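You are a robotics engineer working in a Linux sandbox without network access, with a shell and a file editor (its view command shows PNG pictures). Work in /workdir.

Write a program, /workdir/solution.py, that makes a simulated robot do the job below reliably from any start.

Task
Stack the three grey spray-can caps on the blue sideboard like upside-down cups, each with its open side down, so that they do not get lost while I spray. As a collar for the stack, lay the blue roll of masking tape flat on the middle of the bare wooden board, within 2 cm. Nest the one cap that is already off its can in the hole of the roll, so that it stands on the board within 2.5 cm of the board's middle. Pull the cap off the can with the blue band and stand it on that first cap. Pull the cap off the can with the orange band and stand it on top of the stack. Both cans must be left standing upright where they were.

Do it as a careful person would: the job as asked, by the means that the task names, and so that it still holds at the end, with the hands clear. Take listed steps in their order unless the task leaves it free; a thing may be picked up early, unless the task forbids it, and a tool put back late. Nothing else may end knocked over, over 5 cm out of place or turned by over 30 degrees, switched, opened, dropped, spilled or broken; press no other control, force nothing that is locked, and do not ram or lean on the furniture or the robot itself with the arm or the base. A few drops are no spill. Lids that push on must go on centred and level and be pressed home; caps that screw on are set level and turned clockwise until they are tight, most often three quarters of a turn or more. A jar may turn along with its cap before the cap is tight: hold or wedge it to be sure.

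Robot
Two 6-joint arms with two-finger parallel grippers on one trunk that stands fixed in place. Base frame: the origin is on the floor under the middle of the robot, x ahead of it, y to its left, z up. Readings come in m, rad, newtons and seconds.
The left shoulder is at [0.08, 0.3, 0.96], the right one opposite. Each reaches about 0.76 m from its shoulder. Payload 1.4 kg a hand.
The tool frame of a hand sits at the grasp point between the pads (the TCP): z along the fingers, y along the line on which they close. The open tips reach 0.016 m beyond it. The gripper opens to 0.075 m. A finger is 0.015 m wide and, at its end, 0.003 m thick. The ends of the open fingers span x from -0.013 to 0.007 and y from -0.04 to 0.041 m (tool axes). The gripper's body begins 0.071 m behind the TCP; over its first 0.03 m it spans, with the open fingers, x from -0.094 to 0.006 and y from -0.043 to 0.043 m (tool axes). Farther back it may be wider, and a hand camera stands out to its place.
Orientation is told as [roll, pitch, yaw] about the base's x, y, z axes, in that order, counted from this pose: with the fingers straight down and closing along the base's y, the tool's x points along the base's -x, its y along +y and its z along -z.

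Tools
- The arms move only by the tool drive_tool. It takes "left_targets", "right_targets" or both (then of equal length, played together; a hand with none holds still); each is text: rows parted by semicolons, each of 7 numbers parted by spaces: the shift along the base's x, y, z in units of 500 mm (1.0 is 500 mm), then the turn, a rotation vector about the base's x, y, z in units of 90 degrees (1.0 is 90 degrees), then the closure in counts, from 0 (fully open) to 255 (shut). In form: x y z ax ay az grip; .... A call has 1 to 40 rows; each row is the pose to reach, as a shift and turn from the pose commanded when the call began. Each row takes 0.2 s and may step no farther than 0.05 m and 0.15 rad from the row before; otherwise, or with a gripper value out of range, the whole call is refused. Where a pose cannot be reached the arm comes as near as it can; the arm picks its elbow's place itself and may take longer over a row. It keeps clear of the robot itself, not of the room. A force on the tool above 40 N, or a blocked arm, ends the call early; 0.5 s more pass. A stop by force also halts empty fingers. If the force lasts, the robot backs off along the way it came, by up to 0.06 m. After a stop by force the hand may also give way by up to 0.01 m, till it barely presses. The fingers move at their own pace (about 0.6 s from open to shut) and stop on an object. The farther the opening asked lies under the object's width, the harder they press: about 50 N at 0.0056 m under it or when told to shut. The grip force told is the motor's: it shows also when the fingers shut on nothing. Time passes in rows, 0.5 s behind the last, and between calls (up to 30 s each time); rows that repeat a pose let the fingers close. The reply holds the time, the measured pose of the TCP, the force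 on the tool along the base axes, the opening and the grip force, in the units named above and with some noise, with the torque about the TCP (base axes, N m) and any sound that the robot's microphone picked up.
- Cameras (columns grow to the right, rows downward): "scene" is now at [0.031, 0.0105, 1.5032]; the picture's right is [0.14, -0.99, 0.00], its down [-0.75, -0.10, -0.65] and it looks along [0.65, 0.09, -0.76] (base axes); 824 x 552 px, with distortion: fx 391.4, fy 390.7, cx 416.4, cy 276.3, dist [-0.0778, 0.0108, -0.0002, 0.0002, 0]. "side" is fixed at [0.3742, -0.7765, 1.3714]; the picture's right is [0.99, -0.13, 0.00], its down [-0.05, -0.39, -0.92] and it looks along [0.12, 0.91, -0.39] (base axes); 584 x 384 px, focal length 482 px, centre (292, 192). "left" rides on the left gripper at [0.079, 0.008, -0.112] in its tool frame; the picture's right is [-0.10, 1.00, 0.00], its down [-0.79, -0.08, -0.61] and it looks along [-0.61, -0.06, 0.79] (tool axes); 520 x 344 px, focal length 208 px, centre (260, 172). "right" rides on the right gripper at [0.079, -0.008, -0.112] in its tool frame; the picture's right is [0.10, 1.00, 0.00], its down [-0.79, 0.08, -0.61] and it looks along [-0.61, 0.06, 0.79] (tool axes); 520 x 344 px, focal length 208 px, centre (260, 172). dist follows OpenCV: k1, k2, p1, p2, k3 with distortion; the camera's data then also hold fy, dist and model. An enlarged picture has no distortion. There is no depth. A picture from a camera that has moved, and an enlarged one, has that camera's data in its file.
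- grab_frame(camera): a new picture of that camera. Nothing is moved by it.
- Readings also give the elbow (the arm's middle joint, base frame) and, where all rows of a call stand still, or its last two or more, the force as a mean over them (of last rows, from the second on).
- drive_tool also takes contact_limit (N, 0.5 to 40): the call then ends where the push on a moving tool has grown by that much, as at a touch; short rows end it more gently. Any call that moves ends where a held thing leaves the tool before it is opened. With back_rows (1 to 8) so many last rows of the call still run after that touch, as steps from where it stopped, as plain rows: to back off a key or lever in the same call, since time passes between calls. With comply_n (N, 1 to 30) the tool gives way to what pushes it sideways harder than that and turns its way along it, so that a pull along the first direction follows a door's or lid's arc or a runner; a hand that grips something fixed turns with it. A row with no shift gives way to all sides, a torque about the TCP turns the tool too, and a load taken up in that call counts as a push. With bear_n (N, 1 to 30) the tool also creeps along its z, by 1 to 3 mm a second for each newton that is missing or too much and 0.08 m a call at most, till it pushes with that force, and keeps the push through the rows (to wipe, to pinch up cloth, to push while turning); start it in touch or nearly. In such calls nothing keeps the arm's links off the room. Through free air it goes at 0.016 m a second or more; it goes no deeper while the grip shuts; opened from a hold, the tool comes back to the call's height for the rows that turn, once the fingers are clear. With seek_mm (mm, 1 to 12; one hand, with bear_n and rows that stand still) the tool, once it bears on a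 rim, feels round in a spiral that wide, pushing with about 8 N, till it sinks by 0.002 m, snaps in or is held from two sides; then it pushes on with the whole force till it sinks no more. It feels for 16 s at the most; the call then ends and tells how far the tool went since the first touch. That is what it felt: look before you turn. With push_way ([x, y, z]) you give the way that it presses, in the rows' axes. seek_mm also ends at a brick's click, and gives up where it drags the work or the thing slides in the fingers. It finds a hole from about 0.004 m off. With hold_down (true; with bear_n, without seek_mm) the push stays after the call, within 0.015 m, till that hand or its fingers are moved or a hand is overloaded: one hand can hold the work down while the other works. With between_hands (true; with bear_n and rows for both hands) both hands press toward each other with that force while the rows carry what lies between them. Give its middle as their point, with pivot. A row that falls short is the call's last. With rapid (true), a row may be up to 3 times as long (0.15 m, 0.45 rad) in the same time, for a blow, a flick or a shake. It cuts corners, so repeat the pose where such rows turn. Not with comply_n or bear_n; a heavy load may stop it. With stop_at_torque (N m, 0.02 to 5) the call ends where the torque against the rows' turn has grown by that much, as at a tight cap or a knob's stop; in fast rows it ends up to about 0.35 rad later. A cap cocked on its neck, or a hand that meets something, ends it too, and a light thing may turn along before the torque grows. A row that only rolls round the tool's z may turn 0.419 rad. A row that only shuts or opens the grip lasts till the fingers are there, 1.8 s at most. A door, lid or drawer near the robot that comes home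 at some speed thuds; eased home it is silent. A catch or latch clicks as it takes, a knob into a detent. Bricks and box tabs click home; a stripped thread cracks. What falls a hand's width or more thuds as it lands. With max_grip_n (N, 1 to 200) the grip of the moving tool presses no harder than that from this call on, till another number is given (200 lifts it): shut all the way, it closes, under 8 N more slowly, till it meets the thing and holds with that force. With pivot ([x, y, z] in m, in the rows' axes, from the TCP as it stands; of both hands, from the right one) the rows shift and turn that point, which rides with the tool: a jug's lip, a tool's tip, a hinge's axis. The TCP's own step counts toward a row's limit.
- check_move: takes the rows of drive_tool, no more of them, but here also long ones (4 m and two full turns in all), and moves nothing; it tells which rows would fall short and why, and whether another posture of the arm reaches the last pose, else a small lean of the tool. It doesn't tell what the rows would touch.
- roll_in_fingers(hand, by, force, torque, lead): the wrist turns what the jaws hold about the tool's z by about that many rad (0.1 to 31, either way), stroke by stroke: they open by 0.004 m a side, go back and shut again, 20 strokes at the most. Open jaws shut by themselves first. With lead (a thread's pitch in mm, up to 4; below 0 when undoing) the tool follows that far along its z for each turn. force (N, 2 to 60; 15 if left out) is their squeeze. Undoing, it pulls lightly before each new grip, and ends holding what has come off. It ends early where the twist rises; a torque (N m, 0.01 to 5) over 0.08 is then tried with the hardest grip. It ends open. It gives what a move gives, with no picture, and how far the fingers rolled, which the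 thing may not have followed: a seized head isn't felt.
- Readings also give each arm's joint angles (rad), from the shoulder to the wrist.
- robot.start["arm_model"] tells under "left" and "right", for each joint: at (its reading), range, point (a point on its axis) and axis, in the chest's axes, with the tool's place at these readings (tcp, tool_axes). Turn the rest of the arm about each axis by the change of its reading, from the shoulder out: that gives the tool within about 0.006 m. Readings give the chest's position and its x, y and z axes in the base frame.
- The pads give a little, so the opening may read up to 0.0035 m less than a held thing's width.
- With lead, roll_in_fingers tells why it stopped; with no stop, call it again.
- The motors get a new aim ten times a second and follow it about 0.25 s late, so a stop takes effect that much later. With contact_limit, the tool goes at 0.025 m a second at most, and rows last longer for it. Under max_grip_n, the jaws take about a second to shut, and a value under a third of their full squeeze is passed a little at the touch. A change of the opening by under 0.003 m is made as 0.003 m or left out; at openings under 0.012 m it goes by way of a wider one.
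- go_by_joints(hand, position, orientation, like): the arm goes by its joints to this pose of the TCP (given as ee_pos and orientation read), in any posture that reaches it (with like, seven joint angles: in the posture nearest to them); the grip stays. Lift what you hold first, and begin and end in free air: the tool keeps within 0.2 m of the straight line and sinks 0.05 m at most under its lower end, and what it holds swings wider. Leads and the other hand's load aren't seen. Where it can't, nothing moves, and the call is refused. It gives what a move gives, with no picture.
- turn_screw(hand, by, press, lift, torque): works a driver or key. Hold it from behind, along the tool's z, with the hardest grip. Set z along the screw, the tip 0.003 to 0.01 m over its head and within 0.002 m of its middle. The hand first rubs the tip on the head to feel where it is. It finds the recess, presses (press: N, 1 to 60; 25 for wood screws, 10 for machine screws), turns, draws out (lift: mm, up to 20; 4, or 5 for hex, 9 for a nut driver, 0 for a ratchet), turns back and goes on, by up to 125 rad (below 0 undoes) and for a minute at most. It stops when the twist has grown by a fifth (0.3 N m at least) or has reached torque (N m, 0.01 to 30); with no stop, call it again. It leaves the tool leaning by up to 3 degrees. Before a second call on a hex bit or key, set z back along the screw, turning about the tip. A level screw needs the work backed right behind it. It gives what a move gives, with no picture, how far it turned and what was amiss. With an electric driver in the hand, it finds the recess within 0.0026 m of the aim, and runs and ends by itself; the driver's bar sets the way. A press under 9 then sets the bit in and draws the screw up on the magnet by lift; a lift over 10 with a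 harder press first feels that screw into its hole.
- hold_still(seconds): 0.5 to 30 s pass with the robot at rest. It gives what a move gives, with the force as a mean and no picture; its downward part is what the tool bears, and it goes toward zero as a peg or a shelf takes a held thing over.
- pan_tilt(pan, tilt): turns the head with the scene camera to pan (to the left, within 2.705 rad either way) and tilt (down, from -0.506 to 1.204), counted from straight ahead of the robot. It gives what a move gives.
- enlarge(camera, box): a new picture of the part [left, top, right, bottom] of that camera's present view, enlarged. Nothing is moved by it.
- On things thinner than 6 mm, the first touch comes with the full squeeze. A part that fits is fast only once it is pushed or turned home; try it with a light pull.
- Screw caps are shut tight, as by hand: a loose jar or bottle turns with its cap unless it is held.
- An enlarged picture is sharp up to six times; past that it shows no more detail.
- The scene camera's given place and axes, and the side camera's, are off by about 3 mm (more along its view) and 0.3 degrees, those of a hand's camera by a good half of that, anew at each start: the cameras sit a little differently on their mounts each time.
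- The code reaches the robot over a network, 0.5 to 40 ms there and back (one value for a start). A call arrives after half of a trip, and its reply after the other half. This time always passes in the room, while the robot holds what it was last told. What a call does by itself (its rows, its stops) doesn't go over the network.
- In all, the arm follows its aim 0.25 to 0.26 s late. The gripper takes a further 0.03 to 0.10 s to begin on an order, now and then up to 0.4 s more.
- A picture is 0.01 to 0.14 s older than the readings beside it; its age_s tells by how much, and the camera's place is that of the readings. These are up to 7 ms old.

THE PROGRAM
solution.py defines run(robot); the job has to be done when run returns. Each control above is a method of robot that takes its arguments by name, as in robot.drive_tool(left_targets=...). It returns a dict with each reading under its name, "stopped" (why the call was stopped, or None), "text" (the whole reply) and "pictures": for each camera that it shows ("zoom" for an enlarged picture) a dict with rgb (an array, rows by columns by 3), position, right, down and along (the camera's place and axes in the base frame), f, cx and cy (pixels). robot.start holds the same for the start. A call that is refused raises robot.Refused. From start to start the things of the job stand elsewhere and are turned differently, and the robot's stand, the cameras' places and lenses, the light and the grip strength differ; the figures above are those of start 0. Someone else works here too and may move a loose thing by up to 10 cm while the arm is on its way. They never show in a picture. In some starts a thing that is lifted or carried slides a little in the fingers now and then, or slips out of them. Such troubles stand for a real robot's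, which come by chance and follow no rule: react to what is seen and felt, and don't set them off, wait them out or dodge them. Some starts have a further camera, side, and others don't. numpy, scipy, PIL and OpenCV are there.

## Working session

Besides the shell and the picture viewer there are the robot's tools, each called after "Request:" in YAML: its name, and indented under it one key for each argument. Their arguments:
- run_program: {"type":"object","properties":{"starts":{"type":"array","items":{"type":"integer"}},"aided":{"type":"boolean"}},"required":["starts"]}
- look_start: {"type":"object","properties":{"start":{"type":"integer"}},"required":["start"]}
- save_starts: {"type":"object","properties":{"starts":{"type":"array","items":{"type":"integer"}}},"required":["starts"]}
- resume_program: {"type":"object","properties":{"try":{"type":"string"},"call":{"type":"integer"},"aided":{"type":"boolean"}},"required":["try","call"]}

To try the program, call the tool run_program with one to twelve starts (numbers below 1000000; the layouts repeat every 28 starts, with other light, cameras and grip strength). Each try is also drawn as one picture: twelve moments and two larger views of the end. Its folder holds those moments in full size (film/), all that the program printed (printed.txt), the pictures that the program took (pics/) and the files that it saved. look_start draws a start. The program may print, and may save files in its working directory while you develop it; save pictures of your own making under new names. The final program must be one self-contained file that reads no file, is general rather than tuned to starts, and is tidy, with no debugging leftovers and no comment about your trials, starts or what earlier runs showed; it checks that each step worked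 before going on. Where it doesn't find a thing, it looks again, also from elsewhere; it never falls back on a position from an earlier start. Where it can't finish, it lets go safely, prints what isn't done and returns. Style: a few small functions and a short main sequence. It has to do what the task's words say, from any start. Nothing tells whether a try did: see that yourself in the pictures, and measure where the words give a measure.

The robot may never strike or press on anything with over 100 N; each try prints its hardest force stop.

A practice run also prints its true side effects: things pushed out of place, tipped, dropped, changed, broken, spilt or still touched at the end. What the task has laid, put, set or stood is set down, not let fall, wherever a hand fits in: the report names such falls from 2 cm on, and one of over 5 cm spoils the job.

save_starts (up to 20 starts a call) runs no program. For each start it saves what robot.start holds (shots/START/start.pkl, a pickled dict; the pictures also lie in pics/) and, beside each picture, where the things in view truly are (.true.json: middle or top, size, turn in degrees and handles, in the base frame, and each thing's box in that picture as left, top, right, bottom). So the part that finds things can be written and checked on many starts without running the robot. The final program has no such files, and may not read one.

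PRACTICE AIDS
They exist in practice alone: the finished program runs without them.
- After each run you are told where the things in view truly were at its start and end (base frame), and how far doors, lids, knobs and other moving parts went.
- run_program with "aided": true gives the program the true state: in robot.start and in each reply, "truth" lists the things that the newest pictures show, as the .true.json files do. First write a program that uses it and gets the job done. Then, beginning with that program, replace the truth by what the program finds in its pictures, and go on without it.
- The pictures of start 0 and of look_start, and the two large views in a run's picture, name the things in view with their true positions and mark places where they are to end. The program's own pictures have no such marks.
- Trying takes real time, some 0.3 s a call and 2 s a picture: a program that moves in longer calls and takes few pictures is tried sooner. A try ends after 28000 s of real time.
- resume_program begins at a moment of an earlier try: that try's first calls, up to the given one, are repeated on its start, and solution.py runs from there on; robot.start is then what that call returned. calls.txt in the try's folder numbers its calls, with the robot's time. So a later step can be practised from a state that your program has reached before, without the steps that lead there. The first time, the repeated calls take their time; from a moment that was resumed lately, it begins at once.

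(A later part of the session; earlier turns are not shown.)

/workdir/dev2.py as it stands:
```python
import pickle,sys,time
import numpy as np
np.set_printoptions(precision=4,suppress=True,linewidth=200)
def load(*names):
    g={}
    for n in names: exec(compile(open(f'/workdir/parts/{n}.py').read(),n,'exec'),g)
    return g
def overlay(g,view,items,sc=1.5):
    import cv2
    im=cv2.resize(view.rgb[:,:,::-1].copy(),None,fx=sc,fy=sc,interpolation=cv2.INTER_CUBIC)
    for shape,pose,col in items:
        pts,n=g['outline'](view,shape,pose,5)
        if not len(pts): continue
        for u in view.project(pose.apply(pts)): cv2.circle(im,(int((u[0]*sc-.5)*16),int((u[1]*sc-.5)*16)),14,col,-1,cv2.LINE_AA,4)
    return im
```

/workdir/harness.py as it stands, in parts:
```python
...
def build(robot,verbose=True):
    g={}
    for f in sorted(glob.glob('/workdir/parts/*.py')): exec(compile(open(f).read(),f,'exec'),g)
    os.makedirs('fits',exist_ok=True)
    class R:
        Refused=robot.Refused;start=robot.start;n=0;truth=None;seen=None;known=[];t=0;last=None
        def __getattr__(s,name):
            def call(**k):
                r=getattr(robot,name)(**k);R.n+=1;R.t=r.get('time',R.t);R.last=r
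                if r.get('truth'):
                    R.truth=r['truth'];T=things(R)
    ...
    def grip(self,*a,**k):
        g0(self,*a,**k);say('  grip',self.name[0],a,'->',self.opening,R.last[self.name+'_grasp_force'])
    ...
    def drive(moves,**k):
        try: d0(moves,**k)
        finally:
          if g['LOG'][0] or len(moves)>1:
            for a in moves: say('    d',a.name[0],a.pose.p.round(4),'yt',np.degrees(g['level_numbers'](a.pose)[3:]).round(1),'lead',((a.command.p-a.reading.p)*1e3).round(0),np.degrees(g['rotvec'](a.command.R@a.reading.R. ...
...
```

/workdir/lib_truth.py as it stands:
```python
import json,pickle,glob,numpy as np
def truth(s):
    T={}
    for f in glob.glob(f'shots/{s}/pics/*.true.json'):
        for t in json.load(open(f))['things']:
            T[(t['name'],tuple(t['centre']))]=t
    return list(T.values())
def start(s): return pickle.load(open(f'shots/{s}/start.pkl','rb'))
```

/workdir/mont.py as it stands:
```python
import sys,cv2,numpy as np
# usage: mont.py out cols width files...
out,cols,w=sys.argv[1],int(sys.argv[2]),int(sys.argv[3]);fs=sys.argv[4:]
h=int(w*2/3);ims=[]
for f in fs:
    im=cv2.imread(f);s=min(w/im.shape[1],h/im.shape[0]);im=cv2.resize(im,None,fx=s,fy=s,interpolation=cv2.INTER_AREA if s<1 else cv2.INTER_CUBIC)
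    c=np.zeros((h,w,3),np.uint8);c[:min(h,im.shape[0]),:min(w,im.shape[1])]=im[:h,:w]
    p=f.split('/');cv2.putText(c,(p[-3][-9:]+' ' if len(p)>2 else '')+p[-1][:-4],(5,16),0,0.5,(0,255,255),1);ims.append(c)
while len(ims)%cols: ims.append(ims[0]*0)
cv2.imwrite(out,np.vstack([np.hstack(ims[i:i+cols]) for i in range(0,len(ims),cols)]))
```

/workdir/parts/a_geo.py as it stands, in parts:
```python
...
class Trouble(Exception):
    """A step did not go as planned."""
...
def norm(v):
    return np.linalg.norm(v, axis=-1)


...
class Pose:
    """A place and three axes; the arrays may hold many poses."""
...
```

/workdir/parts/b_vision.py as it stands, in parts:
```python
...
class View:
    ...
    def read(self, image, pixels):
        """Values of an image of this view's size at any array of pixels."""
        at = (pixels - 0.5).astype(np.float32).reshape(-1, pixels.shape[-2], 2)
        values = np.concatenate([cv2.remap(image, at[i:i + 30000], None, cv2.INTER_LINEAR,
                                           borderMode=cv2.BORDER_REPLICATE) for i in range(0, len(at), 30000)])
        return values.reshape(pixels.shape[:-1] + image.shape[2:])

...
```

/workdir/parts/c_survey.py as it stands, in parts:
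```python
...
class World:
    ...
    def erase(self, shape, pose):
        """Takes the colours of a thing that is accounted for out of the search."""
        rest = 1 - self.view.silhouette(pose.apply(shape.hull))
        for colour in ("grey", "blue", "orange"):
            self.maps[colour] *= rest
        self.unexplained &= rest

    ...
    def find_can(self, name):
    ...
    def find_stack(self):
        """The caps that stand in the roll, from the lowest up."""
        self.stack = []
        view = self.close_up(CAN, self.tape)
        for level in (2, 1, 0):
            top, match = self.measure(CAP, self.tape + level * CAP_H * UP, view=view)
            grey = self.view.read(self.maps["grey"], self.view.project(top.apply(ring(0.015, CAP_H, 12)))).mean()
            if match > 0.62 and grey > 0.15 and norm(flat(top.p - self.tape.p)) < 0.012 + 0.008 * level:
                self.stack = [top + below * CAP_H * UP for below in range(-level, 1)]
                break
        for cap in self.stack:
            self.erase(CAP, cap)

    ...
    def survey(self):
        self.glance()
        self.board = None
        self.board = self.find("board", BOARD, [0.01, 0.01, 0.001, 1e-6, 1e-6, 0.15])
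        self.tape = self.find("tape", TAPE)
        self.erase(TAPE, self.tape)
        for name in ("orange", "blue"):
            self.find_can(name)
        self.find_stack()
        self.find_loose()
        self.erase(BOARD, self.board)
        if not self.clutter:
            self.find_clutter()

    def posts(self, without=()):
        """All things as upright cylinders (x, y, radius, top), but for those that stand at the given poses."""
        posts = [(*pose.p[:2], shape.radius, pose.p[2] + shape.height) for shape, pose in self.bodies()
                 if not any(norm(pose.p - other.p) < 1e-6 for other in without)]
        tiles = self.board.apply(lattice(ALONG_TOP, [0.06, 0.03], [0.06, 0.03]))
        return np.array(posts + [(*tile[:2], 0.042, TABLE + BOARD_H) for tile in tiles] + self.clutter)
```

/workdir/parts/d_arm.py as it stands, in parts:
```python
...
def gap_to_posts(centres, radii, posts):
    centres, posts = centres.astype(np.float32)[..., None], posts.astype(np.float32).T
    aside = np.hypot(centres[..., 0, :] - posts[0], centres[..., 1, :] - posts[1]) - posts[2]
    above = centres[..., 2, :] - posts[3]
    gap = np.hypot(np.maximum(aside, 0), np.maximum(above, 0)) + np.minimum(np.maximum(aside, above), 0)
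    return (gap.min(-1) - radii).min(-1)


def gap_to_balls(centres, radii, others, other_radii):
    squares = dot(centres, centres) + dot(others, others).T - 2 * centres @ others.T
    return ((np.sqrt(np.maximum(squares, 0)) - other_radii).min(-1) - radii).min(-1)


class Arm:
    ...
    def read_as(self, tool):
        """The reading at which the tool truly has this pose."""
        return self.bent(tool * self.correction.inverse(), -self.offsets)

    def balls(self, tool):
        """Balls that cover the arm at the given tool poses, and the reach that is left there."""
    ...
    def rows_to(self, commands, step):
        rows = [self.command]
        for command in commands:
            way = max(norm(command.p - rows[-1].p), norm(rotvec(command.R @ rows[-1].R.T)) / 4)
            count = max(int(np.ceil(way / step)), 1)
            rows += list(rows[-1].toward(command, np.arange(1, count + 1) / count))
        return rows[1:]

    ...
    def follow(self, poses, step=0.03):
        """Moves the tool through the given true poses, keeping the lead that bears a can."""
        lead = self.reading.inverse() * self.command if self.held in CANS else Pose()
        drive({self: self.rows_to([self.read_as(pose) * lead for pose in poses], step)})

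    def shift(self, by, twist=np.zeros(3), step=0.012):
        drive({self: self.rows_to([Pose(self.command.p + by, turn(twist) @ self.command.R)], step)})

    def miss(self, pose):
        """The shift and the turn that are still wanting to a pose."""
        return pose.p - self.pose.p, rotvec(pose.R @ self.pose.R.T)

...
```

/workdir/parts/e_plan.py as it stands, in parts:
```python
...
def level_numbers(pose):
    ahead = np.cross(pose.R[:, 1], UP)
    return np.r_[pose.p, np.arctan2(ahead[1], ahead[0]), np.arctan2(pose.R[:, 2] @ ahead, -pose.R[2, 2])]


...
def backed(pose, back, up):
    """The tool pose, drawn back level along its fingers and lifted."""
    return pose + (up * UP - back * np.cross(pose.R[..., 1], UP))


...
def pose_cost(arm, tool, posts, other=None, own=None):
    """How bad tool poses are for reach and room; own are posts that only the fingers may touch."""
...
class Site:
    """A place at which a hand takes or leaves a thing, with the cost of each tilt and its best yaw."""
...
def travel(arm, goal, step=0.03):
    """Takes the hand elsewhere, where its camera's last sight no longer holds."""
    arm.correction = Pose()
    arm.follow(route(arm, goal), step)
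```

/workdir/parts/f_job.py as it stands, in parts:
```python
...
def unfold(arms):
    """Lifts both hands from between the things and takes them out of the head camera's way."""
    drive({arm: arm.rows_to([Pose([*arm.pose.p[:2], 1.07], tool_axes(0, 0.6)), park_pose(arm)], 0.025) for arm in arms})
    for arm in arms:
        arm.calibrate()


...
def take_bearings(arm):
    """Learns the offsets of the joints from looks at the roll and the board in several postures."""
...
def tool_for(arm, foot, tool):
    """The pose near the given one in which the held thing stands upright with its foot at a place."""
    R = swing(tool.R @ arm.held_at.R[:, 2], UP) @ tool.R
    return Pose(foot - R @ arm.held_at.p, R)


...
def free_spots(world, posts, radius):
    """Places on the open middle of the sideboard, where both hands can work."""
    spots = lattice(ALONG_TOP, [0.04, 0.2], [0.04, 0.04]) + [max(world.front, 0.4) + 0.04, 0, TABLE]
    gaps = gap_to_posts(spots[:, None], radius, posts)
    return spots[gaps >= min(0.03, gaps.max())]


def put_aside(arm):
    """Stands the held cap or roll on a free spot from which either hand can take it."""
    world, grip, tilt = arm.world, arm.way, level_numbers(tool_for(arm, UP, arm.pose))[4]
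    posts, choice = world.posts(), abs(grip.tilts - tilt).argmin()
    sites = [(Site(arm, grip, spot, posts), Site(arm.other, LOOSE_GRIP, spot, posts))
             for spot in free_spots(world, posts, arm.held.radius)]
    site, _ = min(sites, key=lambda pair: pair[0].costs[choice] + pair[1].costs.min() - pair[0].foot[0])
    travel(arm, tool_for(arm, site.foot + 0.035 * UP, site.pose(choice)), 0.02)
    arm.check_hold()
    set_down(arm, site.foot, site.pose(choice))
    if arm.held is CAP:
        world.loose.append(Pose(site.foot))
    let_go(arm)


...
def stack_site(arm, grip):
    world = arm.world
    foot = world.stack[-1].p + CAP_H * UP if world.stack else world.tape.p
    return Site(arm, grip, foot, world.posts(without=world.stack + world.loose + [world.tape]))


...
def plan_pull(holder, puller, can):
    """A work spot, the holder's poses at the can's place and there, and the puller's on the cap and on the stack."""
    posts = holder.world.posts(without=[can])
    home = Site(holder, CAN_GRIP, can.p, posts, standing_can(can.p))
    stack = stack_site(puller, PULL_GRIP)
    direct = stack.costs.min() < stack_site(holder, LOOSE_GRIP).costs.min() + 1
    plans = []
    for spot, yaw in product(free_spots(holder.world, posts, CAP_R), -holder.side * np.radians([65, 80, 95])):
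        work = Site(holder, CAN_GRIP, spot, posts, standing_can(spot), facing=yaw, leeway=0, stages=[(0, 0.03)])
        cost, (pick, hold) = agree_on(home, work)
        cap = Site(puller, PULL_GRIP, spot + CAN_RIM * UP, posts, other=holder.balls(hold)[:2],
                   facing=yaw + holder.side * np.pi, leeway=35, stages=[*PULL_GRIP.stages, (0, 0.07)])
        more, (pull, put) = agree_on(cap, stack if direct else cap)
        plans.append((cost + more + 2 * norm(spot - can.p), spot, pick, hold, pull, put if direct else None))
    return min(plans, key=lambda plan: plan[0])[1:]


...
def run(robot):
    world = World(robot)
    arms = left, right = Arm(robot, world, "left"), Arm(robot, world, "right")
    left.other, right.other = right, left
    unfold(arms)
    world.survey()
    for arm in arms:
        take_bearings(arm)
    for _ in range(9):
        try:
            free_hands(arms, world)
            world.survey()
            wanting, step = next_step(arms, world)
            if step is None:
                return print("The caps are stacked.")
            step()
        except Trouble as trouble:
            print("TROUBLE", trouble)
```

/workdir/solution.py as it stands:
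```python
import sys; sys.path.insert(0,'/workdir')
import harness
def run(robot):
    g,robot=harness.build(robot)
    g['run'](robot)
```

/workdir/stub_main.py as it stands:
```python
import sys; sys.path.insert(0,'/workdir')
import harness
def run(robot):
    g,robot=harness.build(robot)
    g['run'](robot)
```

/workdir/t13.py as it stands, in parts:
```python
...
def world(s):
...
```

```bash
cd /workdir; cat > ed.py <<'EOF'
A,B,C,D,E,F=['/workdir/parts/'+n+'.py' for n in 'a_geo b_vision c_survey d_arm e_plan f_job'.split()];H='/workdir/harness.py'
def sub(p,a,b,n=1):
    s=open(p).read();assert s.count(a)>=1,(p,a);open(p,'w').write(s.replace(a,b) if n==0 else s.replace(a,b,n))
def between(p,a,b,new):
    s=open(p).read();i=s.index(a);j=s.index(b,i) if b else len(s);open(p,'w').write(s[:i]+new+s[j:])
EOF
python3 - <<'EOF'
from ed import *
sub(D,'''        drive({self: self.rows_to([self.read_as(pose) * lead for pose in poses], step)})
''','''        drive({self: self.rows_to([self.read_as(pose) * lead for pose in poses], step)})
        if norm(self.miss(poses[-1])[0]) > 0.04:
            raise Trouble(f"the {self.name} arm did not get there")
''')
EOF
cat > t17.py <<'EOF'
from t13 import *
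def d(arm,tool,posts,grip):
    n=level_numbers(tool);c,r,sl=arm.balls(tool)
    cost=max(pose_cost(arm,backed(tool,*st),posts) for st in [(0,0)]+grip.stages)
    return 'y%4d t%2d s%3d g%3d c%4.1f'%(np.degrees(n[3]),np.degrees(n[4]).round(),sl*1e3,gap_to_posts(c,r,posts)*1e3,cost)
for s in map(int,sys.argv[1:]) if sys.argv[1:] else range(28):
    w,arms=world(s);goal=w.board.p+BOARD_H*UP;w.tape=Pose(goal);w.loose=[];w.stack=[Pose(goal)]
    for name in('blue','orange'):
        h,p=arms if name=='blue' else arms[::-1];can=w.cans[name];posts=w.posts(without=[can]);t=time.time()
        spot,pick,hold,pull,put=plan_pull(h,p,can)
        gap=gap_to_balls(*p.balls(pull)[:2],*h.balls(hold)[:2])
        print('%2d'%s,name[0],'%.2f %5.2f'%tuple(spot[:2]),'|',d(h,pick,posts,CAN_GRIP),'|',d(h,hold,posts,CAN_GRIP)[:19],'|',d(p,pull,posts,PULL_GRIP),'hh%3d'%(gap*1e3),'|',d(p,put,w.posts(without=w.stack+[w.tape]),PULL_GRIP) if put else 'aside','%.0fs'%(time.time()-t))
        w.capped[name]=False;w.stack.append(w.stack[-1]+CAP_H*UP)
EOF
python3 t17.py
```

```text
 0 b 0.41  0.04 | y  -5 t82 s 45 g124 c 0.0 | y -80 t82 s 46 g160 | y 100 t54 s 68 g106 c 0.0 hh 22 | y  11 t54 s 53 g 67 c 0.0 9s
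 0 o 0.41 -0.04 | y   9 t82 s 43 g 37 c 0.0 | y  80 t82 s 46 g111 | y-100 t54 s 68 g140 c 0.0 hh 22 | aside 9s
 1 b 0.43  0.04 | y -21 t84 s 53 g108 c 0.0 | y -80 t84 s 43 g116 | y 100 t58 s 60 g 85 c 0.0 hh 24 | y   7 t58 s 86 g 56 c 0.0 8s
 1 o 0.43 -0.04 | y -25 t82 s 36 g104 c 0.2 | y  80 t82 s 44 g127 | y-100 t58 s 60 g 80 c 0.0 hh 22 | aside 9s
 2 b 0.44  0.04 | y  -9 t82 s 41 g138 c 0.1 | y -80 t82 s 44 g 97 | y 100 t60 s 56 g 52 c 0.0 hh 22 | y  15 t60 s 82 g 53 c 0.0 7s
 2 o 0.40 -0.08 | y -15 t82 s 31 g133 c 0.2 | y  80 t82 s 36 g 90 | y-100 t60 s 63 g137 c 0.0 hh 22 | y -30 t60 s 45 g116 c 0.0 9s
 3 b 0.45  0.08 | y -58 t82 s 49 g 84 c 0.0 | y -80 t82 s 33 g 97 | y  95 t60 s 62 g 92 c 0.1 hh 19 | y  29 t60 s 40 g 75 c 0.0 7s
 3 o 0.49  0.00 | y -13 t82 s 45 g 85 c 0.0 | y  80 t82 s 49 g 74 | y -95 t60 s 48 g 13 c 0.5 hh 19 | y -44 t60 s 43 g 46 c 0.0 6s
 4 b 0.46  0.04 | y -47 t82 s 47 g 75 c 0.0 | y -80 t82 s 42 g 97 | y  95 t60 s 60 g 74 c 0.0 hh 19 | y  29 t60 s 28 g 73 c 0.2 7s
 4 o 0.46 -0.12 | y  12 t82 s 49 g 71 c 0.0 | y  80 t82 s 23 g 61 | y -85 t60 s 62 g 88 c 0.1 hh 14 | y  -8 t60 s 42 g 45 c 0.0 6s
 5 b 0.45  0.04 | y -36 t82 s 47 g 79 c 0.0 | y -80 t82 s 43 g164 | y  90 t60 s 67 g 40 c 0.1 hh 16 | y   8 t60 s  3 g 28 c14.0 7s
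 5 o 0.45 -0.04 | y  16 t82 s 41 g101 c 0.1 | y  80 t82 s 43 g121 | y-100 t60 s 56 g133 c 0.0 hh 22 | aside 8s
 6 b 0.42  0.08 | y -54 t82 s 47 g 88 c 0.1 | y -80 t82 s 34 g125 | y 100 t60 s 61 g 90 c 0.3 hh 22 | aside 7s
 6 o 0.42 -0.12 | y -17 t82 s 46 g 93 c 0.0 | y  80 t82 s 24 g 92 | y -95 t60 s 64 g 87 c 0.4 hh 19 | y -23 t60 s 14 g 80 c 1.0 6s
 7 b 0.40  0.04 | y -36 t82 s 19 g 52 c 0.9 | y -80 t82 s 47 g126 | y 100 t60 s 58 g 36 c 0.1 hh 22 | y  34 t60 s 36 g 71 c 0.1 6s
 7 o 0.40 -0.04 | y  20 t82 s 41 g 68 c 0.1 | y  80 t82 s 47 g 84 | y-100 t54 s 68 g141 c 0.0 hh 22 | y -21 t54 s 71 g124 c 0.0 8s
 8 b 0.41  0.08 | y -50 t82 s 31 g 89 c 0.2 | y -80 t82 s 35 g132 | y 100 t56 s 64 g115 c 0.0 hh 22 | aside 7s
 8 o 0.41 -0.08 | y -25 t82 s 49 g 78 c 0.0 | y  80 t82 s 35 g121 | y-100 t60 s 62 g 93 c 0.0 hh 22 | y -27 t60 s 42 g 94 c 0.0 7s
 9 b 0.45  0.04 | y -11 t82 s 40 g100 c 0.1 | y -80 t82 s 43 g104 | y 100 t60 s 56 g 76 c 0.3 hh 22 | y  23 t60 s 94 g 54 c 0.0 5s
 9 o 0.45 -0.08 | y -24 t82 s 43 g 97 c 0.1 | y  80 t82 s 33 g 91 | y -95 t60 s 63 g102 c 0.0 hh 19 | y -32 t60 s 28 g116 c 0.2 5s
10 b 0.41  0.12 | y -53 t82 s 35 g106 c 0.2 | y -80 t82 s 24 g103 | y 100 t60 s 58 g112 c 0.0 hh 22 | y  22 t60 s 22 g 39 c 0.3 7s
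10 o 0.41 -0.08 | y -16 t82 s 33 g202 c 0.2 | y  80 t82 s 35 g176 | y-100 t54 s 58 g 69 c 0.3 hh 22 | aside 7s
11 b 0.41  0.08 | y -43 t82 s 27 g 50 c 0.3 | y -80 t82 s 35 g108 | y 100 t58 s 65 g125 c 0.0 hh 22 | y  27 t58 s 41 g 75 c 0.0 8s
11 o 0.41 -0.04 | y  10 t82 s 42 g152 c 0.1 | y  80 t82 s 46 g132 | y-100 t60 s 58 g 94 c 0.0 hh 22 | y -26 t60 s 43 g117 c 0.0 8s
12 b 0.46  0.00 | y -23 t84 s 63 g111 c 0.0 | y -80 t84 s 51 g 94 | y  95 t54 s 62 g127 c 0.0 hh 21 | y  14 t54 s 62 g 73 c 0.0 6s
12 o 0.46  0.08 | y  -6 t82 s 42 g 23 c 0.2 | y  95 t82 s 39 g 67 | y -84 t54 s 67 g 91 c 0.0 hh 22 | aside 6s
13 b 0.46  0.04 | y -38 t84 s 40 g 34 c 0.0 | y -80 t84 s 41 g139 | y  85 t60 s 73 g 51 c 0.3 hh 16 | y  16 t60 s 25 g 45 c 0.2 6s
13 o 0.46 -0.04 | y -11 t82 s 46 g 97 c 0.0 | y  80 t82 s 42 g111 | y -95 t58 s 58 g116 c 0.0 hh 19 | aside 8s
14 b 0.45  0.12 | y -26 t82 s 47 g101 c 0.0 | y -80 t82 s 23 g116 | y  80 t60 s 78 g 28 c 0.2 hh 11 | y  10 t60 s 21 g 33 c 0.5 4s
14 o 0.45  0.00 | y  27 t82 s 42 g118 c 0.1 | y  80 t82 s 52 g110 | y-100 t60 s 52 g128 c 0.2 hh 22 | y -23 t60 s 59 g 75 c 0.0 7s
15 b 0.46  0.04 | y -50 t84 s 40 g 89 c 0.0 | y -80 t84 s 41 g138 | y  95 t60 s 60 g 76 c 0.0 hh 21 | aside 8s
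15 o 0.46 -0.04 | y  18 t84 s 53 g124 c 0.0 | y  80 t84 s 41 g109 | y -75 t60 s 88 g 45 c 0.2 hh 12 | y   2 t60 s 30 g 50 c 0.1 6s
16 b 0.40  0.08 | y -35 t82 s 19 g 60 c 0.9 | y -80 t82 s 36 g150 | y 100 t52 s 62 g 65 c 0.2 hh 22 | y  20 t52 s 40 g 68 c 0.0 6s
16 o 0.40 -0.08 | y  56 t82 s 26 g102 c 0.3 | y  80 t82 s 36 g 90 | y-100 t60 s 63 g162 c 0.0 hh 22 | y -29 t60 s 36 g120 c 0.1 8s
17 b 0.44  0.04 | y -53 t82 s 47 g 71 c 0.1 | y -80 t82 s 44 g111 | y 100 t60 s 56 g111 c 0.0 hh 22 | y  27 t60 s 45 g 71 c 0.0 6s
17 o 0.44 -0.12 | y -20 t82 s 45 g 30 c 0.0 | y  65 t82 s 52 g128 | y -95 t60 s 52 g 94 c 0.1 hh 11 | y -21 t60 s 36 g 74 c 0.1 5s
18 b 0.41  0.08 | y -50 t82 s 49 g 96 c 0.0 | y -80 t82 s 35 g122 | y 100 t60 s 62 g 94 c 0.0 hh 22 | y  31 t60 s 16 g 66 c 0.7 6s
18 o 0.41 -0.12 | y  49 t82 s 32 g 53 c 0.2 | y  80 t82 s 24 g 68 | y-100 t60 s 56 g111 c 0.0 hh 22 | y  -6 t60 s 53 g 50 c 0.0 5s
19 b 0.45  0.04 | y -10 t84 s 53 g 87 c 0.0 | y -80 t84 s 42 g116 | y  95 t56 s 61 g 39 c 0.3 hh 21 | aside 7s
19 o 0.41 -0.08 | y -15 t82 s 34 g 95 c 0.2 | y  80 t82 s 35 g 89 | y-100 t60 s 62 g158 c 0.0 hh 22 | y -22 t60 s 33 g 43 c 0.1 9s
20 b 0.40  0.08 | y -45 t82 s 13 g 57 c 1.3 | y -80 t82 s 36 g 99 | y 100 t54 s 68 g115 c 0.0 hh 22 | y  26 t54 s 47 g 71 c 0.0 7s
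20 o 0.44 -0.04 | y  -8 t82 s 44 g 75 c 0.0 | y  80 t82 s 44 g 94 | y-100 t60 s 56 g123 c 0.0 hh 22 | y -28 t60 s 46 g126 c 0.0 8s
21 b 0.41  0.12 | y  -6 t82 s 41 g112 c 0.1 | y -80 t82 s 24 g153 | y  75 t60 s105 g 23 c 0.5 hh 10 | y  41 t60 s 20 g 34 c 0.7 5s
21 o 0.41 -0.04 | y  -4 t84 s 39 g150 c 0.0 | y  80 t84 s 45 g109 | y-100 t54 s 68 g120 c 0.0 hh 24 | y -21 t54 s 40 g 73 c 0.0 7s
22 b 0.41  0.08 | y -64 t82 s 49 g 74 c 0.0 | y -80 t82 s 35 g 71 | y 100 t56 s 65 g122 c 0.0 hh 22 | y   9 t56 s 93 g 65 c 0.0 5s
22 o 0.41 -0.04 | y -25 t82 s 33 g 74 c 0.2 | y  80 t82 s 46 g 86 | y -95 t44 s 60 g 16 c 0.4 hh 18 | aside 3s
23 b 0.41  0.04 | y -10 t82 s 41 g115 c 0.1 | y -80 t82 s 46 g135 | y 100 t60 s 58 g 74 c 0.1 hh 22 | y  28 t60 s 27 g 71 c 0.2 6s
23 o 0.41 -0.04 | y  -7 t82 s 45 g 87 c 0.0 | y  80 t82 s 46 g138 | y-100 t60 s 58 g 91 c 0.0 hh 22 | y -24 t60 s 37 g 65 c 0.0 7s
24 b 0.46  0.12 | y -36 t82 s 48 g 53 c 0.0 | y -80 t82 s 23 g114 | y  85 t60 s 60 g101 c 0.0 hh 14 | y  11 t60 s 26 g 42 c 0.2 5s
24 o 0.46 -0.04 | y -18 t82 s 48 g126 c 0.0 | y  80 t82 s 42 g111 | y -95 t58 s 58 g126 c 0.0 hh 19 | aside 7s
25 b 0.46  0.04 | y -12 t82 s 41 g126 c 0.1 | y -80 t82 s 42 g113 | y  90 t60 s 66 g 62 c 0.4 hh 16 | y  25 t60 s 41 g 71 c 0.0 5s
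25 o 0.46 -0.04 | y  -8 t82 s 45 g128 c 0.0 | y  80 t82 s 42 g122 | y -90 t60 s 66 g 62 c 0.2 hh 16 | y -26 t60 s 22 g 79 c 0.3 5s
26 b 0.42  0.04 | y -59 t82 s 44 g 71 c 0.1 | y -80 t82 s 45 g 99 | y 100 t54 s 63 g153 c 0.0 hh 22 | y  14 t54 s 74 g 75 c 0.0 7s
26 o 0.50  0.00 | y -36 t82 s 36 g 93 c 0.2 | y  95 t82 s 21 g 24 | y -84 t58 s 61 g 29 c 0.0 hh 22 | aside 5s
27 b 0.46  0.00 | y -35 t82 s 47 g108 c 0.0 | y -95 t82 s 24 g 77 | y  84 t48 s 68 g 42 c 0.2 hh 22 | aside 5s
27 o 0.46 -0.04 | y  20 t82 s 48 g136 c 0.0 | y  80 t82 s 42 g111 | y -95 t58 s 58 g137 c 0.0 hh 19 | y   1 t58 s 82 g 40 c 0.0 8s
```

```bash
cd /workdir; python3 - <<'EOF'
from ed import *
sub(F,"stack.costs.min() < stack_site(holder, LOOSE_GRIP).costs.min() + 1","stack.costs.min() < 1 + min(stack_site(arm, LOOSE_GRIP).costs.min() for arm in (holder, puller))")
between(F,"    sites = [(Site(arm, grip, spot, posts), Site(arm.other","    travel(arm, tool_for(arm, site.foot",'''    site = min((Site(arm, grip, spot, posts) for spot in free_spots(world, posts, arm.held.radius)),
               key=lambda site: site.costs[choice] + sum(Site(one, LOOSE_GRIP, site.foot, posts).costs.min()
                                                         for one in (arm, arm.other)) + abs(site.foot[1]))
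''')
sub(F,'''    for arm in arms:
        take_bearings(arm)
''','''    for arm in arms:
        take_bearings(arm)
''')
EOF
cp stub_main.py solution.py
```

```text
(no output)
```

Request:
run_program:
  starts: [0,1,2,3]
  aided: true

```text
start 0: the program ran to its end; ended at 265 s after 239 calls; force stops 0; side effects: none; picture: runs/022_start0/film.png
truly, at the start (base frame, m): masking tape middle [0.41, 0.242, 0.812], turned -73.0 degrees; bare sample board middle [0.649, -0.065, 0.809], turned -98.0 degrees; lid middle [0.44, -0.03, 0.826], turned 90.0 degrees; spray can middle [0.568, 0.252, 0.889], turned -36.0 degrees; lid middle [0.568, 0.252, 0.973], turned -36.0 degrees; spray can middle [0.551, -0.222, 0.889], turned 77.0 degrees; lid middle [0.551, -0.222, 0.973], turned 77.0 degrees; dial middle [0.45, 0.45, 0.848], turned to 0.0 degrees (shut 0.0, open 355.0); kitchen timer middle [0.45, 0.45, 0.817], turned 90.0 degrees; kitchen scale middle [0.64, 0.4, 0.809], turned 90.0 degrees; hand vacuum middle [0.52, -0.521, 0.876], turned 100.0 degrees; top sideboard drawer middle [0.474, -0.15, 0.63], slid to 0.0 (shut 0.0, open 0.308)
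truly, at the end (base frame, m): masking tape middle [0.653, -0.066, 0.83], turned -109.0 degrees; bare sample board middle [0.649, -0.065, 0.809], turned -99.0 degrees; lid middle [0.655, -0.064, 0.844], turned 72.0 degrees; spray can middle [0.568, 0.252, 0.889], turned -36.0 degrees; lid middle [0.568, 0.252, 0.973], turned -36.0 degrees; spray can middle [0.551, -0.222, 0.889], turned 77.0 degrees; lid middle [0.551, -0.222, 0.973], turned 77.0 degrees; hand vacuum power button middle [0.506, -0.442, 0.952], slid to -0.0 (shut 0.0, open 0.002); dial middle [0.45, 0.45, 0.848], turned to 0.0 degrees (shut 0.0, open 355.0); kitchen timer middle [0.45, 0.45, 0.817], turned 90.0 degrees; hand vacuum middle [0.52, -0.521, 0.876], turned 100.0 degrees; kitchen scale middle [0.64, 0.4, 0.809], turned 90.0 degrees
truly, parts that move: dial turns from 0 (shut) to 355 (open) degrees: 0 at the start, 0 to 0 on the way, 0 at the end; top sideboard drawer slides from 0 (shut) to 308 (open) mm: 0 at the start, 0 to 0 on the way, 0 at the end; hand vacuum power button slides from 0 (shut) to 2 (open) mm: -0 at the start, -0 to -0 on the way, -0 at the end; kitchen scale tare button slides from 0 (shut) to 2 (open) mm: -0 at the start, -0 to -0 on the way, -0 at the end; left sideboard door turns from 0 (shut) to 108 (open) degrees: 0 at the start, 0 to 0 on the way, 0 at the end
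#173 TROUBLE the cap was not found
#184 TROUBLE the cap was not found
#195 TROUBLE the cap was not found
#206 TROUBLE the cap was not found
#217 TROUBLE the cap was not found
#228 TROUBLE the cap was not found
#239 TROUBLE the cap was not found

start 1: the program ran to its end; ended at 262 s after 248 calls; force stops 0; side effects: none; picture: runs/022_start1/film.png
truly, at the start (base frame, m): masking tape middle [0.478, 0.012, 0.812], turned 6.0 degrees; bare sample board middle [0.647, -0.116, 0.809], turned 74.0 degrees; lid middle [0.46, -0.139, 0.826], turned 90.0 degrees; spray can middle [0.595, 0.091, 0.889], turned -15.0 degrees; lid middle [0.595, 0.091, 0.973], turned -15.0 degrees; spray can middle [0.432, -0.238, 0.889], turned 40.0 degrees; lid middle [0.432, -0.238, 0.973], turned 40.0 degrees; dial middle [0.47, 0.341, 0.848], turned to 0.0 degrees (shut 0.0, open 355.0); kitchen timer middle [0.47, 0.341, 0.817], turned 90.0 degrees; kitchen scale middle [0.66, 0.291, 0.809], turned 90.0 degrees; hand vacuum power button middle [0.556, -0.442, 0.952], slid to -0.0 (shut 0.0, open 0.002); top sideboard drawer middle [0.524, -0.15, 0.63], slid to 0.0 (shut 0.0, open 0.308); hand vacuum middle [0.57, -0.521, 0.876], turned 100.0 degrees; kitchen scale tare button middle [0.746, 0.346, 0.819], slid to -0.0 (shut 0.0, open 0.002)
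truly, at the end (base frame, m): masking tape middle [0.651, -0.11, 0.83], turned 16.0 degrees; bare sample board middle [0.647, -0.116, 0.809], turned 74.0 degrees; lid middle [0.653, -0.11, 0.844], turned 138.0 degrees; spray can middle [0.595, 0.091, 0.889], turned -15.0 degrees; lid middle [0.595, 0.091, 0.973], turned -15.0 degrees; spray can middle [0.432, -0.238, 0.889], turned 40.0 degrees; lid middle [0.432, -0.238, 0.973], turned 40.0 degrees; hand vacuum power button middle [0.556, -0.442, 0.952], slid to -0.0 (shut 0.0, open 0.002); dial middle [0.47, 0.341, 0.848], turned to 0.0 degrees (shut 0.0, open 355.0); kitchen timer middle [0.47, 0.341, 0.817], turned 90.0 degrees; hand vacuum middle [0.57, -0.521, 0.876], turned 100.0 degrees
truly, parts that move: dial turns from 0 (shut) to 355 (open) degrees: 0 at the start, 0 to 0 on the way, 0 at the end; hand vacuum power button slides from 0 (shut) to 2 (open) mm: -0 at the start, -0 to -0 on the way, -0 at the end; top sideboard drawer slides from 0 (shut) to 308 (open) mm: 0 at the start, 0 to 0 on the way, 0 at the end; kitchen scale tare button slides from 0 (shut) to 2 (open) mm: -0 at the start, -0 to -0 on the way, -0 at the end
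#182 TROUBLE the cap was not found
#193 TROUBLE the cap was not found
#204 TROUBLE the cap was not found
#215 TROUBLE the cap was not found
#226 TROUBLE the cap was not found
#237 TROUBLE the cap was not found
#248 TROUBLE the cap was not found

start 2: the program ran to its end; ended at 246 s after 220 calls; force stops 0; side effects: none; picture: runs/022_start2/film.png
truly, at the start (base frame, m): masking tape middle [0.393, 0.141, 0.812], turned -116.0 degrees; bare sample board middle [0.625, -0.028, 0.809], turned -175.0 degrees; lid middle [0.456, -0.03, 0.826], turned 90.0 degrees; spray can middle [0.542, 0.22, 0.889], turned 155.0 degrees; lid middle [0.542, 0.22, 0.973], turned 155.0 degrees; spray can middle [0.402, -0.178, 0.889], turned 166.0 degrees; lid middle [0.402, -0.178, 0.973], turned 166.0 degrees; dial middle [0.466, 0.45, 0.848], turned to 0.0 degrees (shut 0.0, open 355.0); kitchen timer middle [0.466, 0.45, 0.817], turned 90.0 degrees; hand vacuum power button middle [0.506, -0.442, 0.952], slid to -0.0 (shut 0.0, open 0.002); hand vacuum middle [0.52, -0.521, 0.876], turned 100.0 degrees; kitchen scale middle [0.656, 0.4, 0.809], turned 90.0 degrees; top sideboard drawer middle [0.474, -0.15, 0.63], slid to 0.0 (shut 0.0, open 0.308); kitchen scale tare button middle [0.742, 0.455, 0.819], slid to -0.0 (shut 0.0, open 0.002)
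truly, at the end (base frame, m): masking tape middle [0.63, -0.025, 0.83], turned -149.0 degrees; bare sample board middle [0.625, -0.028, 0.809], turned -175.0 degrees; lid middle [0.632, -0.025, 0.844], turned 100.0 degrees; spray can middle [0.542, 0.22, 0.889], turned 155.0 degrees; lid middle [0.542, 0.22, 0.973], turned 155.0 degrees; spray can middle [0.402, -0.178, 0.889], turned 166.0 degrees; lid middle [0.402, -0.178, 0.973], turned 166.0 degrees; hand vacuum power button middle [0.506, -0.442, 0.952], slid to -0.0 (shut 0.0, open 0.002); dial middle [0.466, 0.45, 0.848], turned to 0.0 degrees (shut 0.0, open 355.0); kitchen timer middle [0.466, 0.45, 0.817], turned 90.0 degrees; hand vacuum middle [0.52, -0.521, 0.876], turned 100.0 degrees; kitchen scale middle [0.656, 0.4, 0.809], turned 90.0 degrees
truly, parts that move: dial turns from 0 (shut) to 355 (open) degrees: 0 at the start, 0 to 0 on the way, 0 at the end; hand vacuum power button slides from 0 (shut) to 2 (open) mm: -0 at the start, -0 to -0 on the way, -0 at the end; top sideboard drawer slides from 0 (shut) to 308 (open) mm: 0 at the start, 0 to 0 on the way, 0 at the end; kitchen scale tare button slides from 0 (shut) to 2 (open) mm: -0 at the start, -0 to -0 on the way, -0 at the end; left sideboard door turns from 0 (shut) to 108 (open) degrees: 0 at the start, 0 to 0 on the way, 0 at the end
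#154 TROUBLE the cap was not found
#165 TROUBLE the cap was not found
#176 TROUBLE the cap was not found
#187 TROUBLE the cap was not found
#198 TROUBLE the cap was not found
#209 TROUBLE the cap was not found
#220 TROUBLE the cap was not found

start 3: the program ran to its end; ended at 237 s after 221 calls; force stops 0; side effects: none; picture: runs/022_start3/film.png
truly, at the start (base frame, m): masking tape middle [0.446, 0.001, 0.812], turned -87.0 degrees; bare sample board middle [0.645, 0.033, 0.809], turned 106.0 degrees; lid middle [0.46, -0.126, 0.826], turned 90.0 degrees; spray can middle [0.449, 0.131, 0.889], turned 142.0 degrees; lid middle [0.449, 0.131, 0.973], turned 142.0 degrees; spray can middle [0.511, -0.205, 0.889], turned 91.0 degrees; lid middle [0.511, -0.205, 0.973], turned 91.0 degrees; dial middle [0.47, 0.354, 0.848], turned to 0.0 degrees (shut 0.0, open 355.0); kitchen timer middle [0.47, 0.354, 0.817], turned 90.0 degrees; hand vacuum power button middle [0.556, -0.442, 0.952], slid to -0.0 (shut 0.0, open 0.002); hand vacuum middle [0.57, -0.521, 0.876], turned 100.0 degrees; kitchen scale middle [0.66, 0.304, 0.809], turned 90.0 degrees; top sideboard drawer middle [0.524, -0.15, 0.63], slid to 0.0 (shut 0.0, open 0.308); kitchen scale tare button middle [0.746, 0.359, 0.819], slid to -0.0 (shut 0.0, open 0.002)
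truly, at the end (base frame, m): masking tape middle [0.648, 0.033, 0.83], turned -82.0 degrees; bare sample board middle [0.645, 0.033, 0.809], turned 106.0 degrees; lid middle [0.653, 0.035, 0.844], turned 126.0 degrees; spray can middle [0.449, 0.131, 0.889], turned 142.0 degrees; lid middle [0.449, 0.131, 0.973], turned 142.0 degrees; spray can middle [0.511, -0.205, 0.889], turned 91.0 degrees; lid middle [0.511, -0.205, 0.973], turned 91.0 degrees; hand vacuum power button middle [0.556, -0.442, 0.952], slid to -0.0 (shut 0.0, open 0.002); dial middle [0.47, 0.354, 0.848], turned to 0.0 degrees (shut 0.0, open 355.0); kitchen timer middle [0.47, 0.354, 0.817], turned 90.0 degrees; hand vacuum middle [0.57, -0.521, 0.876], turned 100.0 degrees
truly, parts that move: dial turns from 0 (shut) to 355 (open) degrees: 0 at the start, 0 to 0 on the way, 0 at the end; hand vacuum power button slides from 0 (shut) to 2 (open) mm: -0 at the start, -0 to -0 on the way, -0 at the end; top sideboard drawer slides from 0 (shut) to 308 (open) mm: 0 at the start, 0 to 0 on the way, 0 at the end; kitchen scale tare button slides from 0 (shut) to 2 (open) mm: -0 at the start, -0 to -0 on the way, -0 at the end
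#155 TROUBLE the cap was not found
#166 TROUBLE the cap was not found
#177 TROUBLE the cap was not found
#188 TROUBLE the cap was not found
#199 TROUBLE the cap was not found
#210 TROUBLE the cap was not found
#221 TROUBLE the cap was not found
```

```bash
cd /workdir; for s in 0 1 2 3; do grep -B9 -m1 "TROUBLE" runs/022_start$s/log.txt | grep "CAP scene" | cut -c1-110 | tail -6; done; ls runs/022_start0/pics | tail -12; python3 mont.py /tmp/m.png 4 480 runs/022_start0/fits/170* runs/022_start0/pics/$(ls runs/022_start0/pics | grep scene.png | tail -1)
```

```text
#169 218s   fit CAP scene [ 0.6524 -0.0636  0.8692] d [-0.4  1.9 -0. ] tilt 0.0 q 0.28
#169 218s   fit CAP scene [ 0.655  -0.0637  0.8175] d [ 2.3  1.8 -0.5] tilt 0.0 q 0.99
#170 218s   fit CAP scene [ 0.5296 -0.5357  0.7998] d [-0.4 14.3 -0.2] tilt 0.0 q 0.16
#171 218s   fit CAP scene [ 0.5617 -0.5546  0.7999] d [-13.3  -4.6  -0.1] tilt 0.0 q 0.24
#172 218s   fit CAP scene [ 0.525  -0.5153  0.8001] d [15.  -0.3  0.1] tilt 0.0 q 0.13
#173 218s   fit CAP scene [ 0.7822 -0.4695  0.8001] d [12.2  0.5  0.1] tilt 0.0 q 0.12
#178 214s   fit CAP scene [ 0.6541 -0.1097  0.8692] d [-0.1 -0.5  0. ] tilt 0.0 q 0.35
#178 214s   fit CAP scene [ 0.6567 -0.1099  0.8181] d [ 2.5 -0.7  0.1] tilt 0.0 q 0.99
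#179 214s   fit CAP scene [ 0.5809 -0.536   0.7996] d [-14.1  14.   -0.4] tilt 0.0 q 0.18
#180 214s   fit CAP scene [ 0.6207 -0.5608  0.8   ] d [-14.3 -15.8  -0. ] tilt 0.0 q 0.09
#181 214s   fit CAP scene [ 0.319  -0.254   0.7999] d [ -6.  -14.   -0.1] tilt 0.0 q 0.23
#182 214s   fit CAP scene [0.3265 0.1461 0.7999] d [11.5 -3.9 -0.1] tilt 0.0 q 0.23
#150 199s   fit CAP scene [ 0.631  -0.0251  0.8691] d [ 0.1 -0.3 -0.1] tilt 0.0 q 0.29
#150 199s   fit CAP scene [ 0.6333 -0.025   0.818 ] d [ 2.4 -0.2  0. ] tilt 0.0 q 0.96
#151 199s   fit CAP scene [ 0.5264 -0.5385  0.7999] d [-3.6 11.5 -0.1] tilt 0.0 q 0.19
#152 199s   fit CAP scene [0.7814 0.1851 0.8001] d [11.4  5.1  0.1] tilt 0.0 q 0.12
#153 199s   fit CAP scene [ 0.7804 -0.2592  0.8001] d [10.4  5.8  0.1] tilt 0.0 q 0.11
#154 199s   fit CAP scene [ 0.5768 -0.5378  0.7999] d [-3.2 12.2 -0.1] tilt 0.0 q 0.07
#151 190s   fit CAP scene [0.6419 0.0308 0.8691] d [ 3.4  1.2 -0.1] tilt 0.0 q 0.31
#151 190s   fit CAP scene [0.6439 0.0313 0.8177] d [ 5.4  1.7 -0.3] tilt 0.0 q 0.99
#152 190s   fit CAP scene [ 0.5925 -0.5534  0.8   ] d [12.5 -3.4 -0. ] tilt 0.0 q 0.25
#153 190s   fit CAP scene [0.8208 0.124  0.8001] d [10.8 -1.   0.1] tilt 0.0 q 0.11
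#154 190s   fit CAP scene [0.8214 0.1646 0.8001] d [11.4 -0.4  0.1] tilt 0.0 q 0.10
#155 190s   fit CAP scene [ 0.8163 -0.1296  0.8001] d [11.3 15.4  0.1] tilt 0.0 q 0.09
256_zoom.json
256_zoom.png
257_zoom.json
257_zoom.png
258_zoom.json
258_zoom.png
259_zoom.json
259_zoom.png
260_zoom.json
260_zoom.png
261_zoom.json
261_zoom.png
```

View /tmp/m.png

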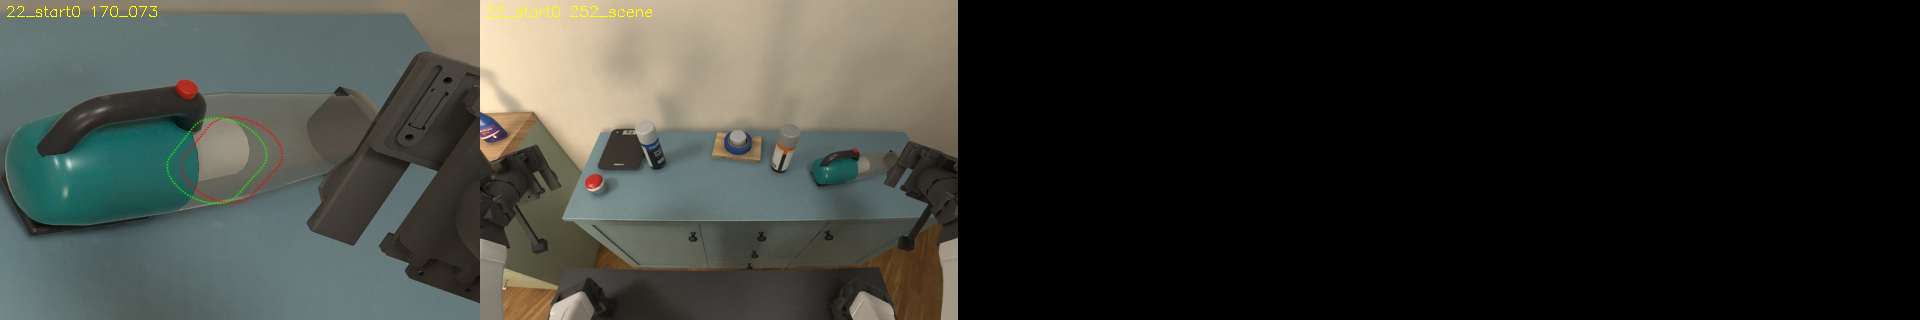

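```bash
cd /workdir; python3 - <<'EOF'
from ed import *
sub(C,'''        self.erase(TAPE, self.tape)
        for name in ("orange", "blue"):
            self.find_can(name)
        self.find_stack()
''','''        self.find_stack()
        self.erase(TAPE, self.tape)
        for name in ("orange", "blue"):
            self.find_can(name)
''')
sub(C,"match > 0.62 and grey","match > 0.68 and grey")
sub(F,'''            print("TROUBLE", trouble)''','''            print("TROUBLE", trouble)
            world.gaze += 1''')
EOF
grep -E "offsets|corr|route" runs/022_start0/log.txt | cut -c1-130 | head -40
```

```text
#11 6s   route l [0.353 0.255 0.93 ] [-15.  50.] n 15 cost 0.0 0.0 0.0 cpu 2.3
#13 17s   offsets l [-0.4 -2.6 -0.1 -0.2 -0.4  2.8]
#13 17s   route l [0.377 0.289 0.93 ] [-56.  50.] n 8 cost 0.0 0.0 0.0 cpu 2.1
#15 22s   offsets l [-0.7 -2.8  0.7 -1.2 -1.2  2.7]
#15 22s   route l [0.356 0.215 0.93 ] [25. 50.] n 16 cost 0.0 0.0 0.0 cpu 2.2
#17 28s   offsets l [-1.  -2.8  0.9 -1.4 -0.9  2.9]
#17 28s   route l [ 0.599 -0.033  0.93 ] [-32.  54.] n 19 cost 0.0 0.0 0.0 cpu 2.3
#19 35s   offsets l [-1.  -1.8  0.6 -1.6 -0.9  3.2]
#19 35s   route l [0.3  0.42 1.08] [27. 60.] n 27 cost 0.0 0.0 0.0 cpu 2.2
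#20 44s   route r [0.378 0.189 0.93 ] [57. 50.] n 32 cost 0.0 0.0 0.0 cpu 2.1
#22 53s   offsets r [ 0.2 -0.4  0.4 -0.8 -0.1 -0.4]
#22 53s   route r [0.408 0.18  0.93 ] [88. 50.] n 7 cost 0.0 0.0 0.0 cpu 2.0
#24 58s   offsets r [ 0.  -0.6  0.8 -1.2 -1.  -1.4]
#24 58s   route r [0.355 0.217 0.93 ] [23. 52.] n 15 cost 0.0 0.0 0.0 cpu 1.9
#26 63s   offsets r [-0.1 -0.6  1.1 -1.6 -1.2 -1.4]
#26 63s   route r [ 0.592 -0.082  0.93 ] [17. 50.] n 16 cost 0.0 0.0 0.0 cpu 2.1
#28 70s   offsets r [-0.  -1.   1.5 -1.9 -1.1 -1.3]
#28 70s   route r [ 0.3  -0.42  1.08] [-27.  60.] n 23 cost 0.0 0.0 0.0 cpu 2.4
#37 79s   route r [0.362 0.249 0.878] [62. 50.] n 35 cost 0.0 0.0 0.0 cpu 2.2
#39 95s   corr r [ 5. -3.  0.] [ 0.1 -0.3 -0.1]
#58 110s   route r [ 0.602 -0.035  0.881] [22. 48.] n 19 cost 0.1 0.1 0.0 cpu 2.5
#61 118s   corr r [ 1. -0. -4.] [-0.3 -1.4  0.3]
#75 130s   route r [ 0.3  -0.42  1.08] [-27.  60.] n 26 cost 0.1 0.1 0.0 cpu 1.8
#84 138s   route r [ 0.39  -0.066  0.885] [35. 56.] n 22 cost 0.0 0.0 0.0 cpu 2.2
#86 151s   corr r [-5. -1. -6.] [ 0.1  0.9 -0.1]
#111 169s   route r [ 0.592 -0.084  0.922] [17. 56.] n 9 cost 0.0 0.0 0.0 cpu 2.4
#114 174s   corr r [-1.  0. -5.] [-0.2 -1.   0.3]
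#161 209s   route r [ 0.3  -0.42  1.08] [-27.  60.] n 25 cost 0.0 0.0 0.0 cpu 2.4
```

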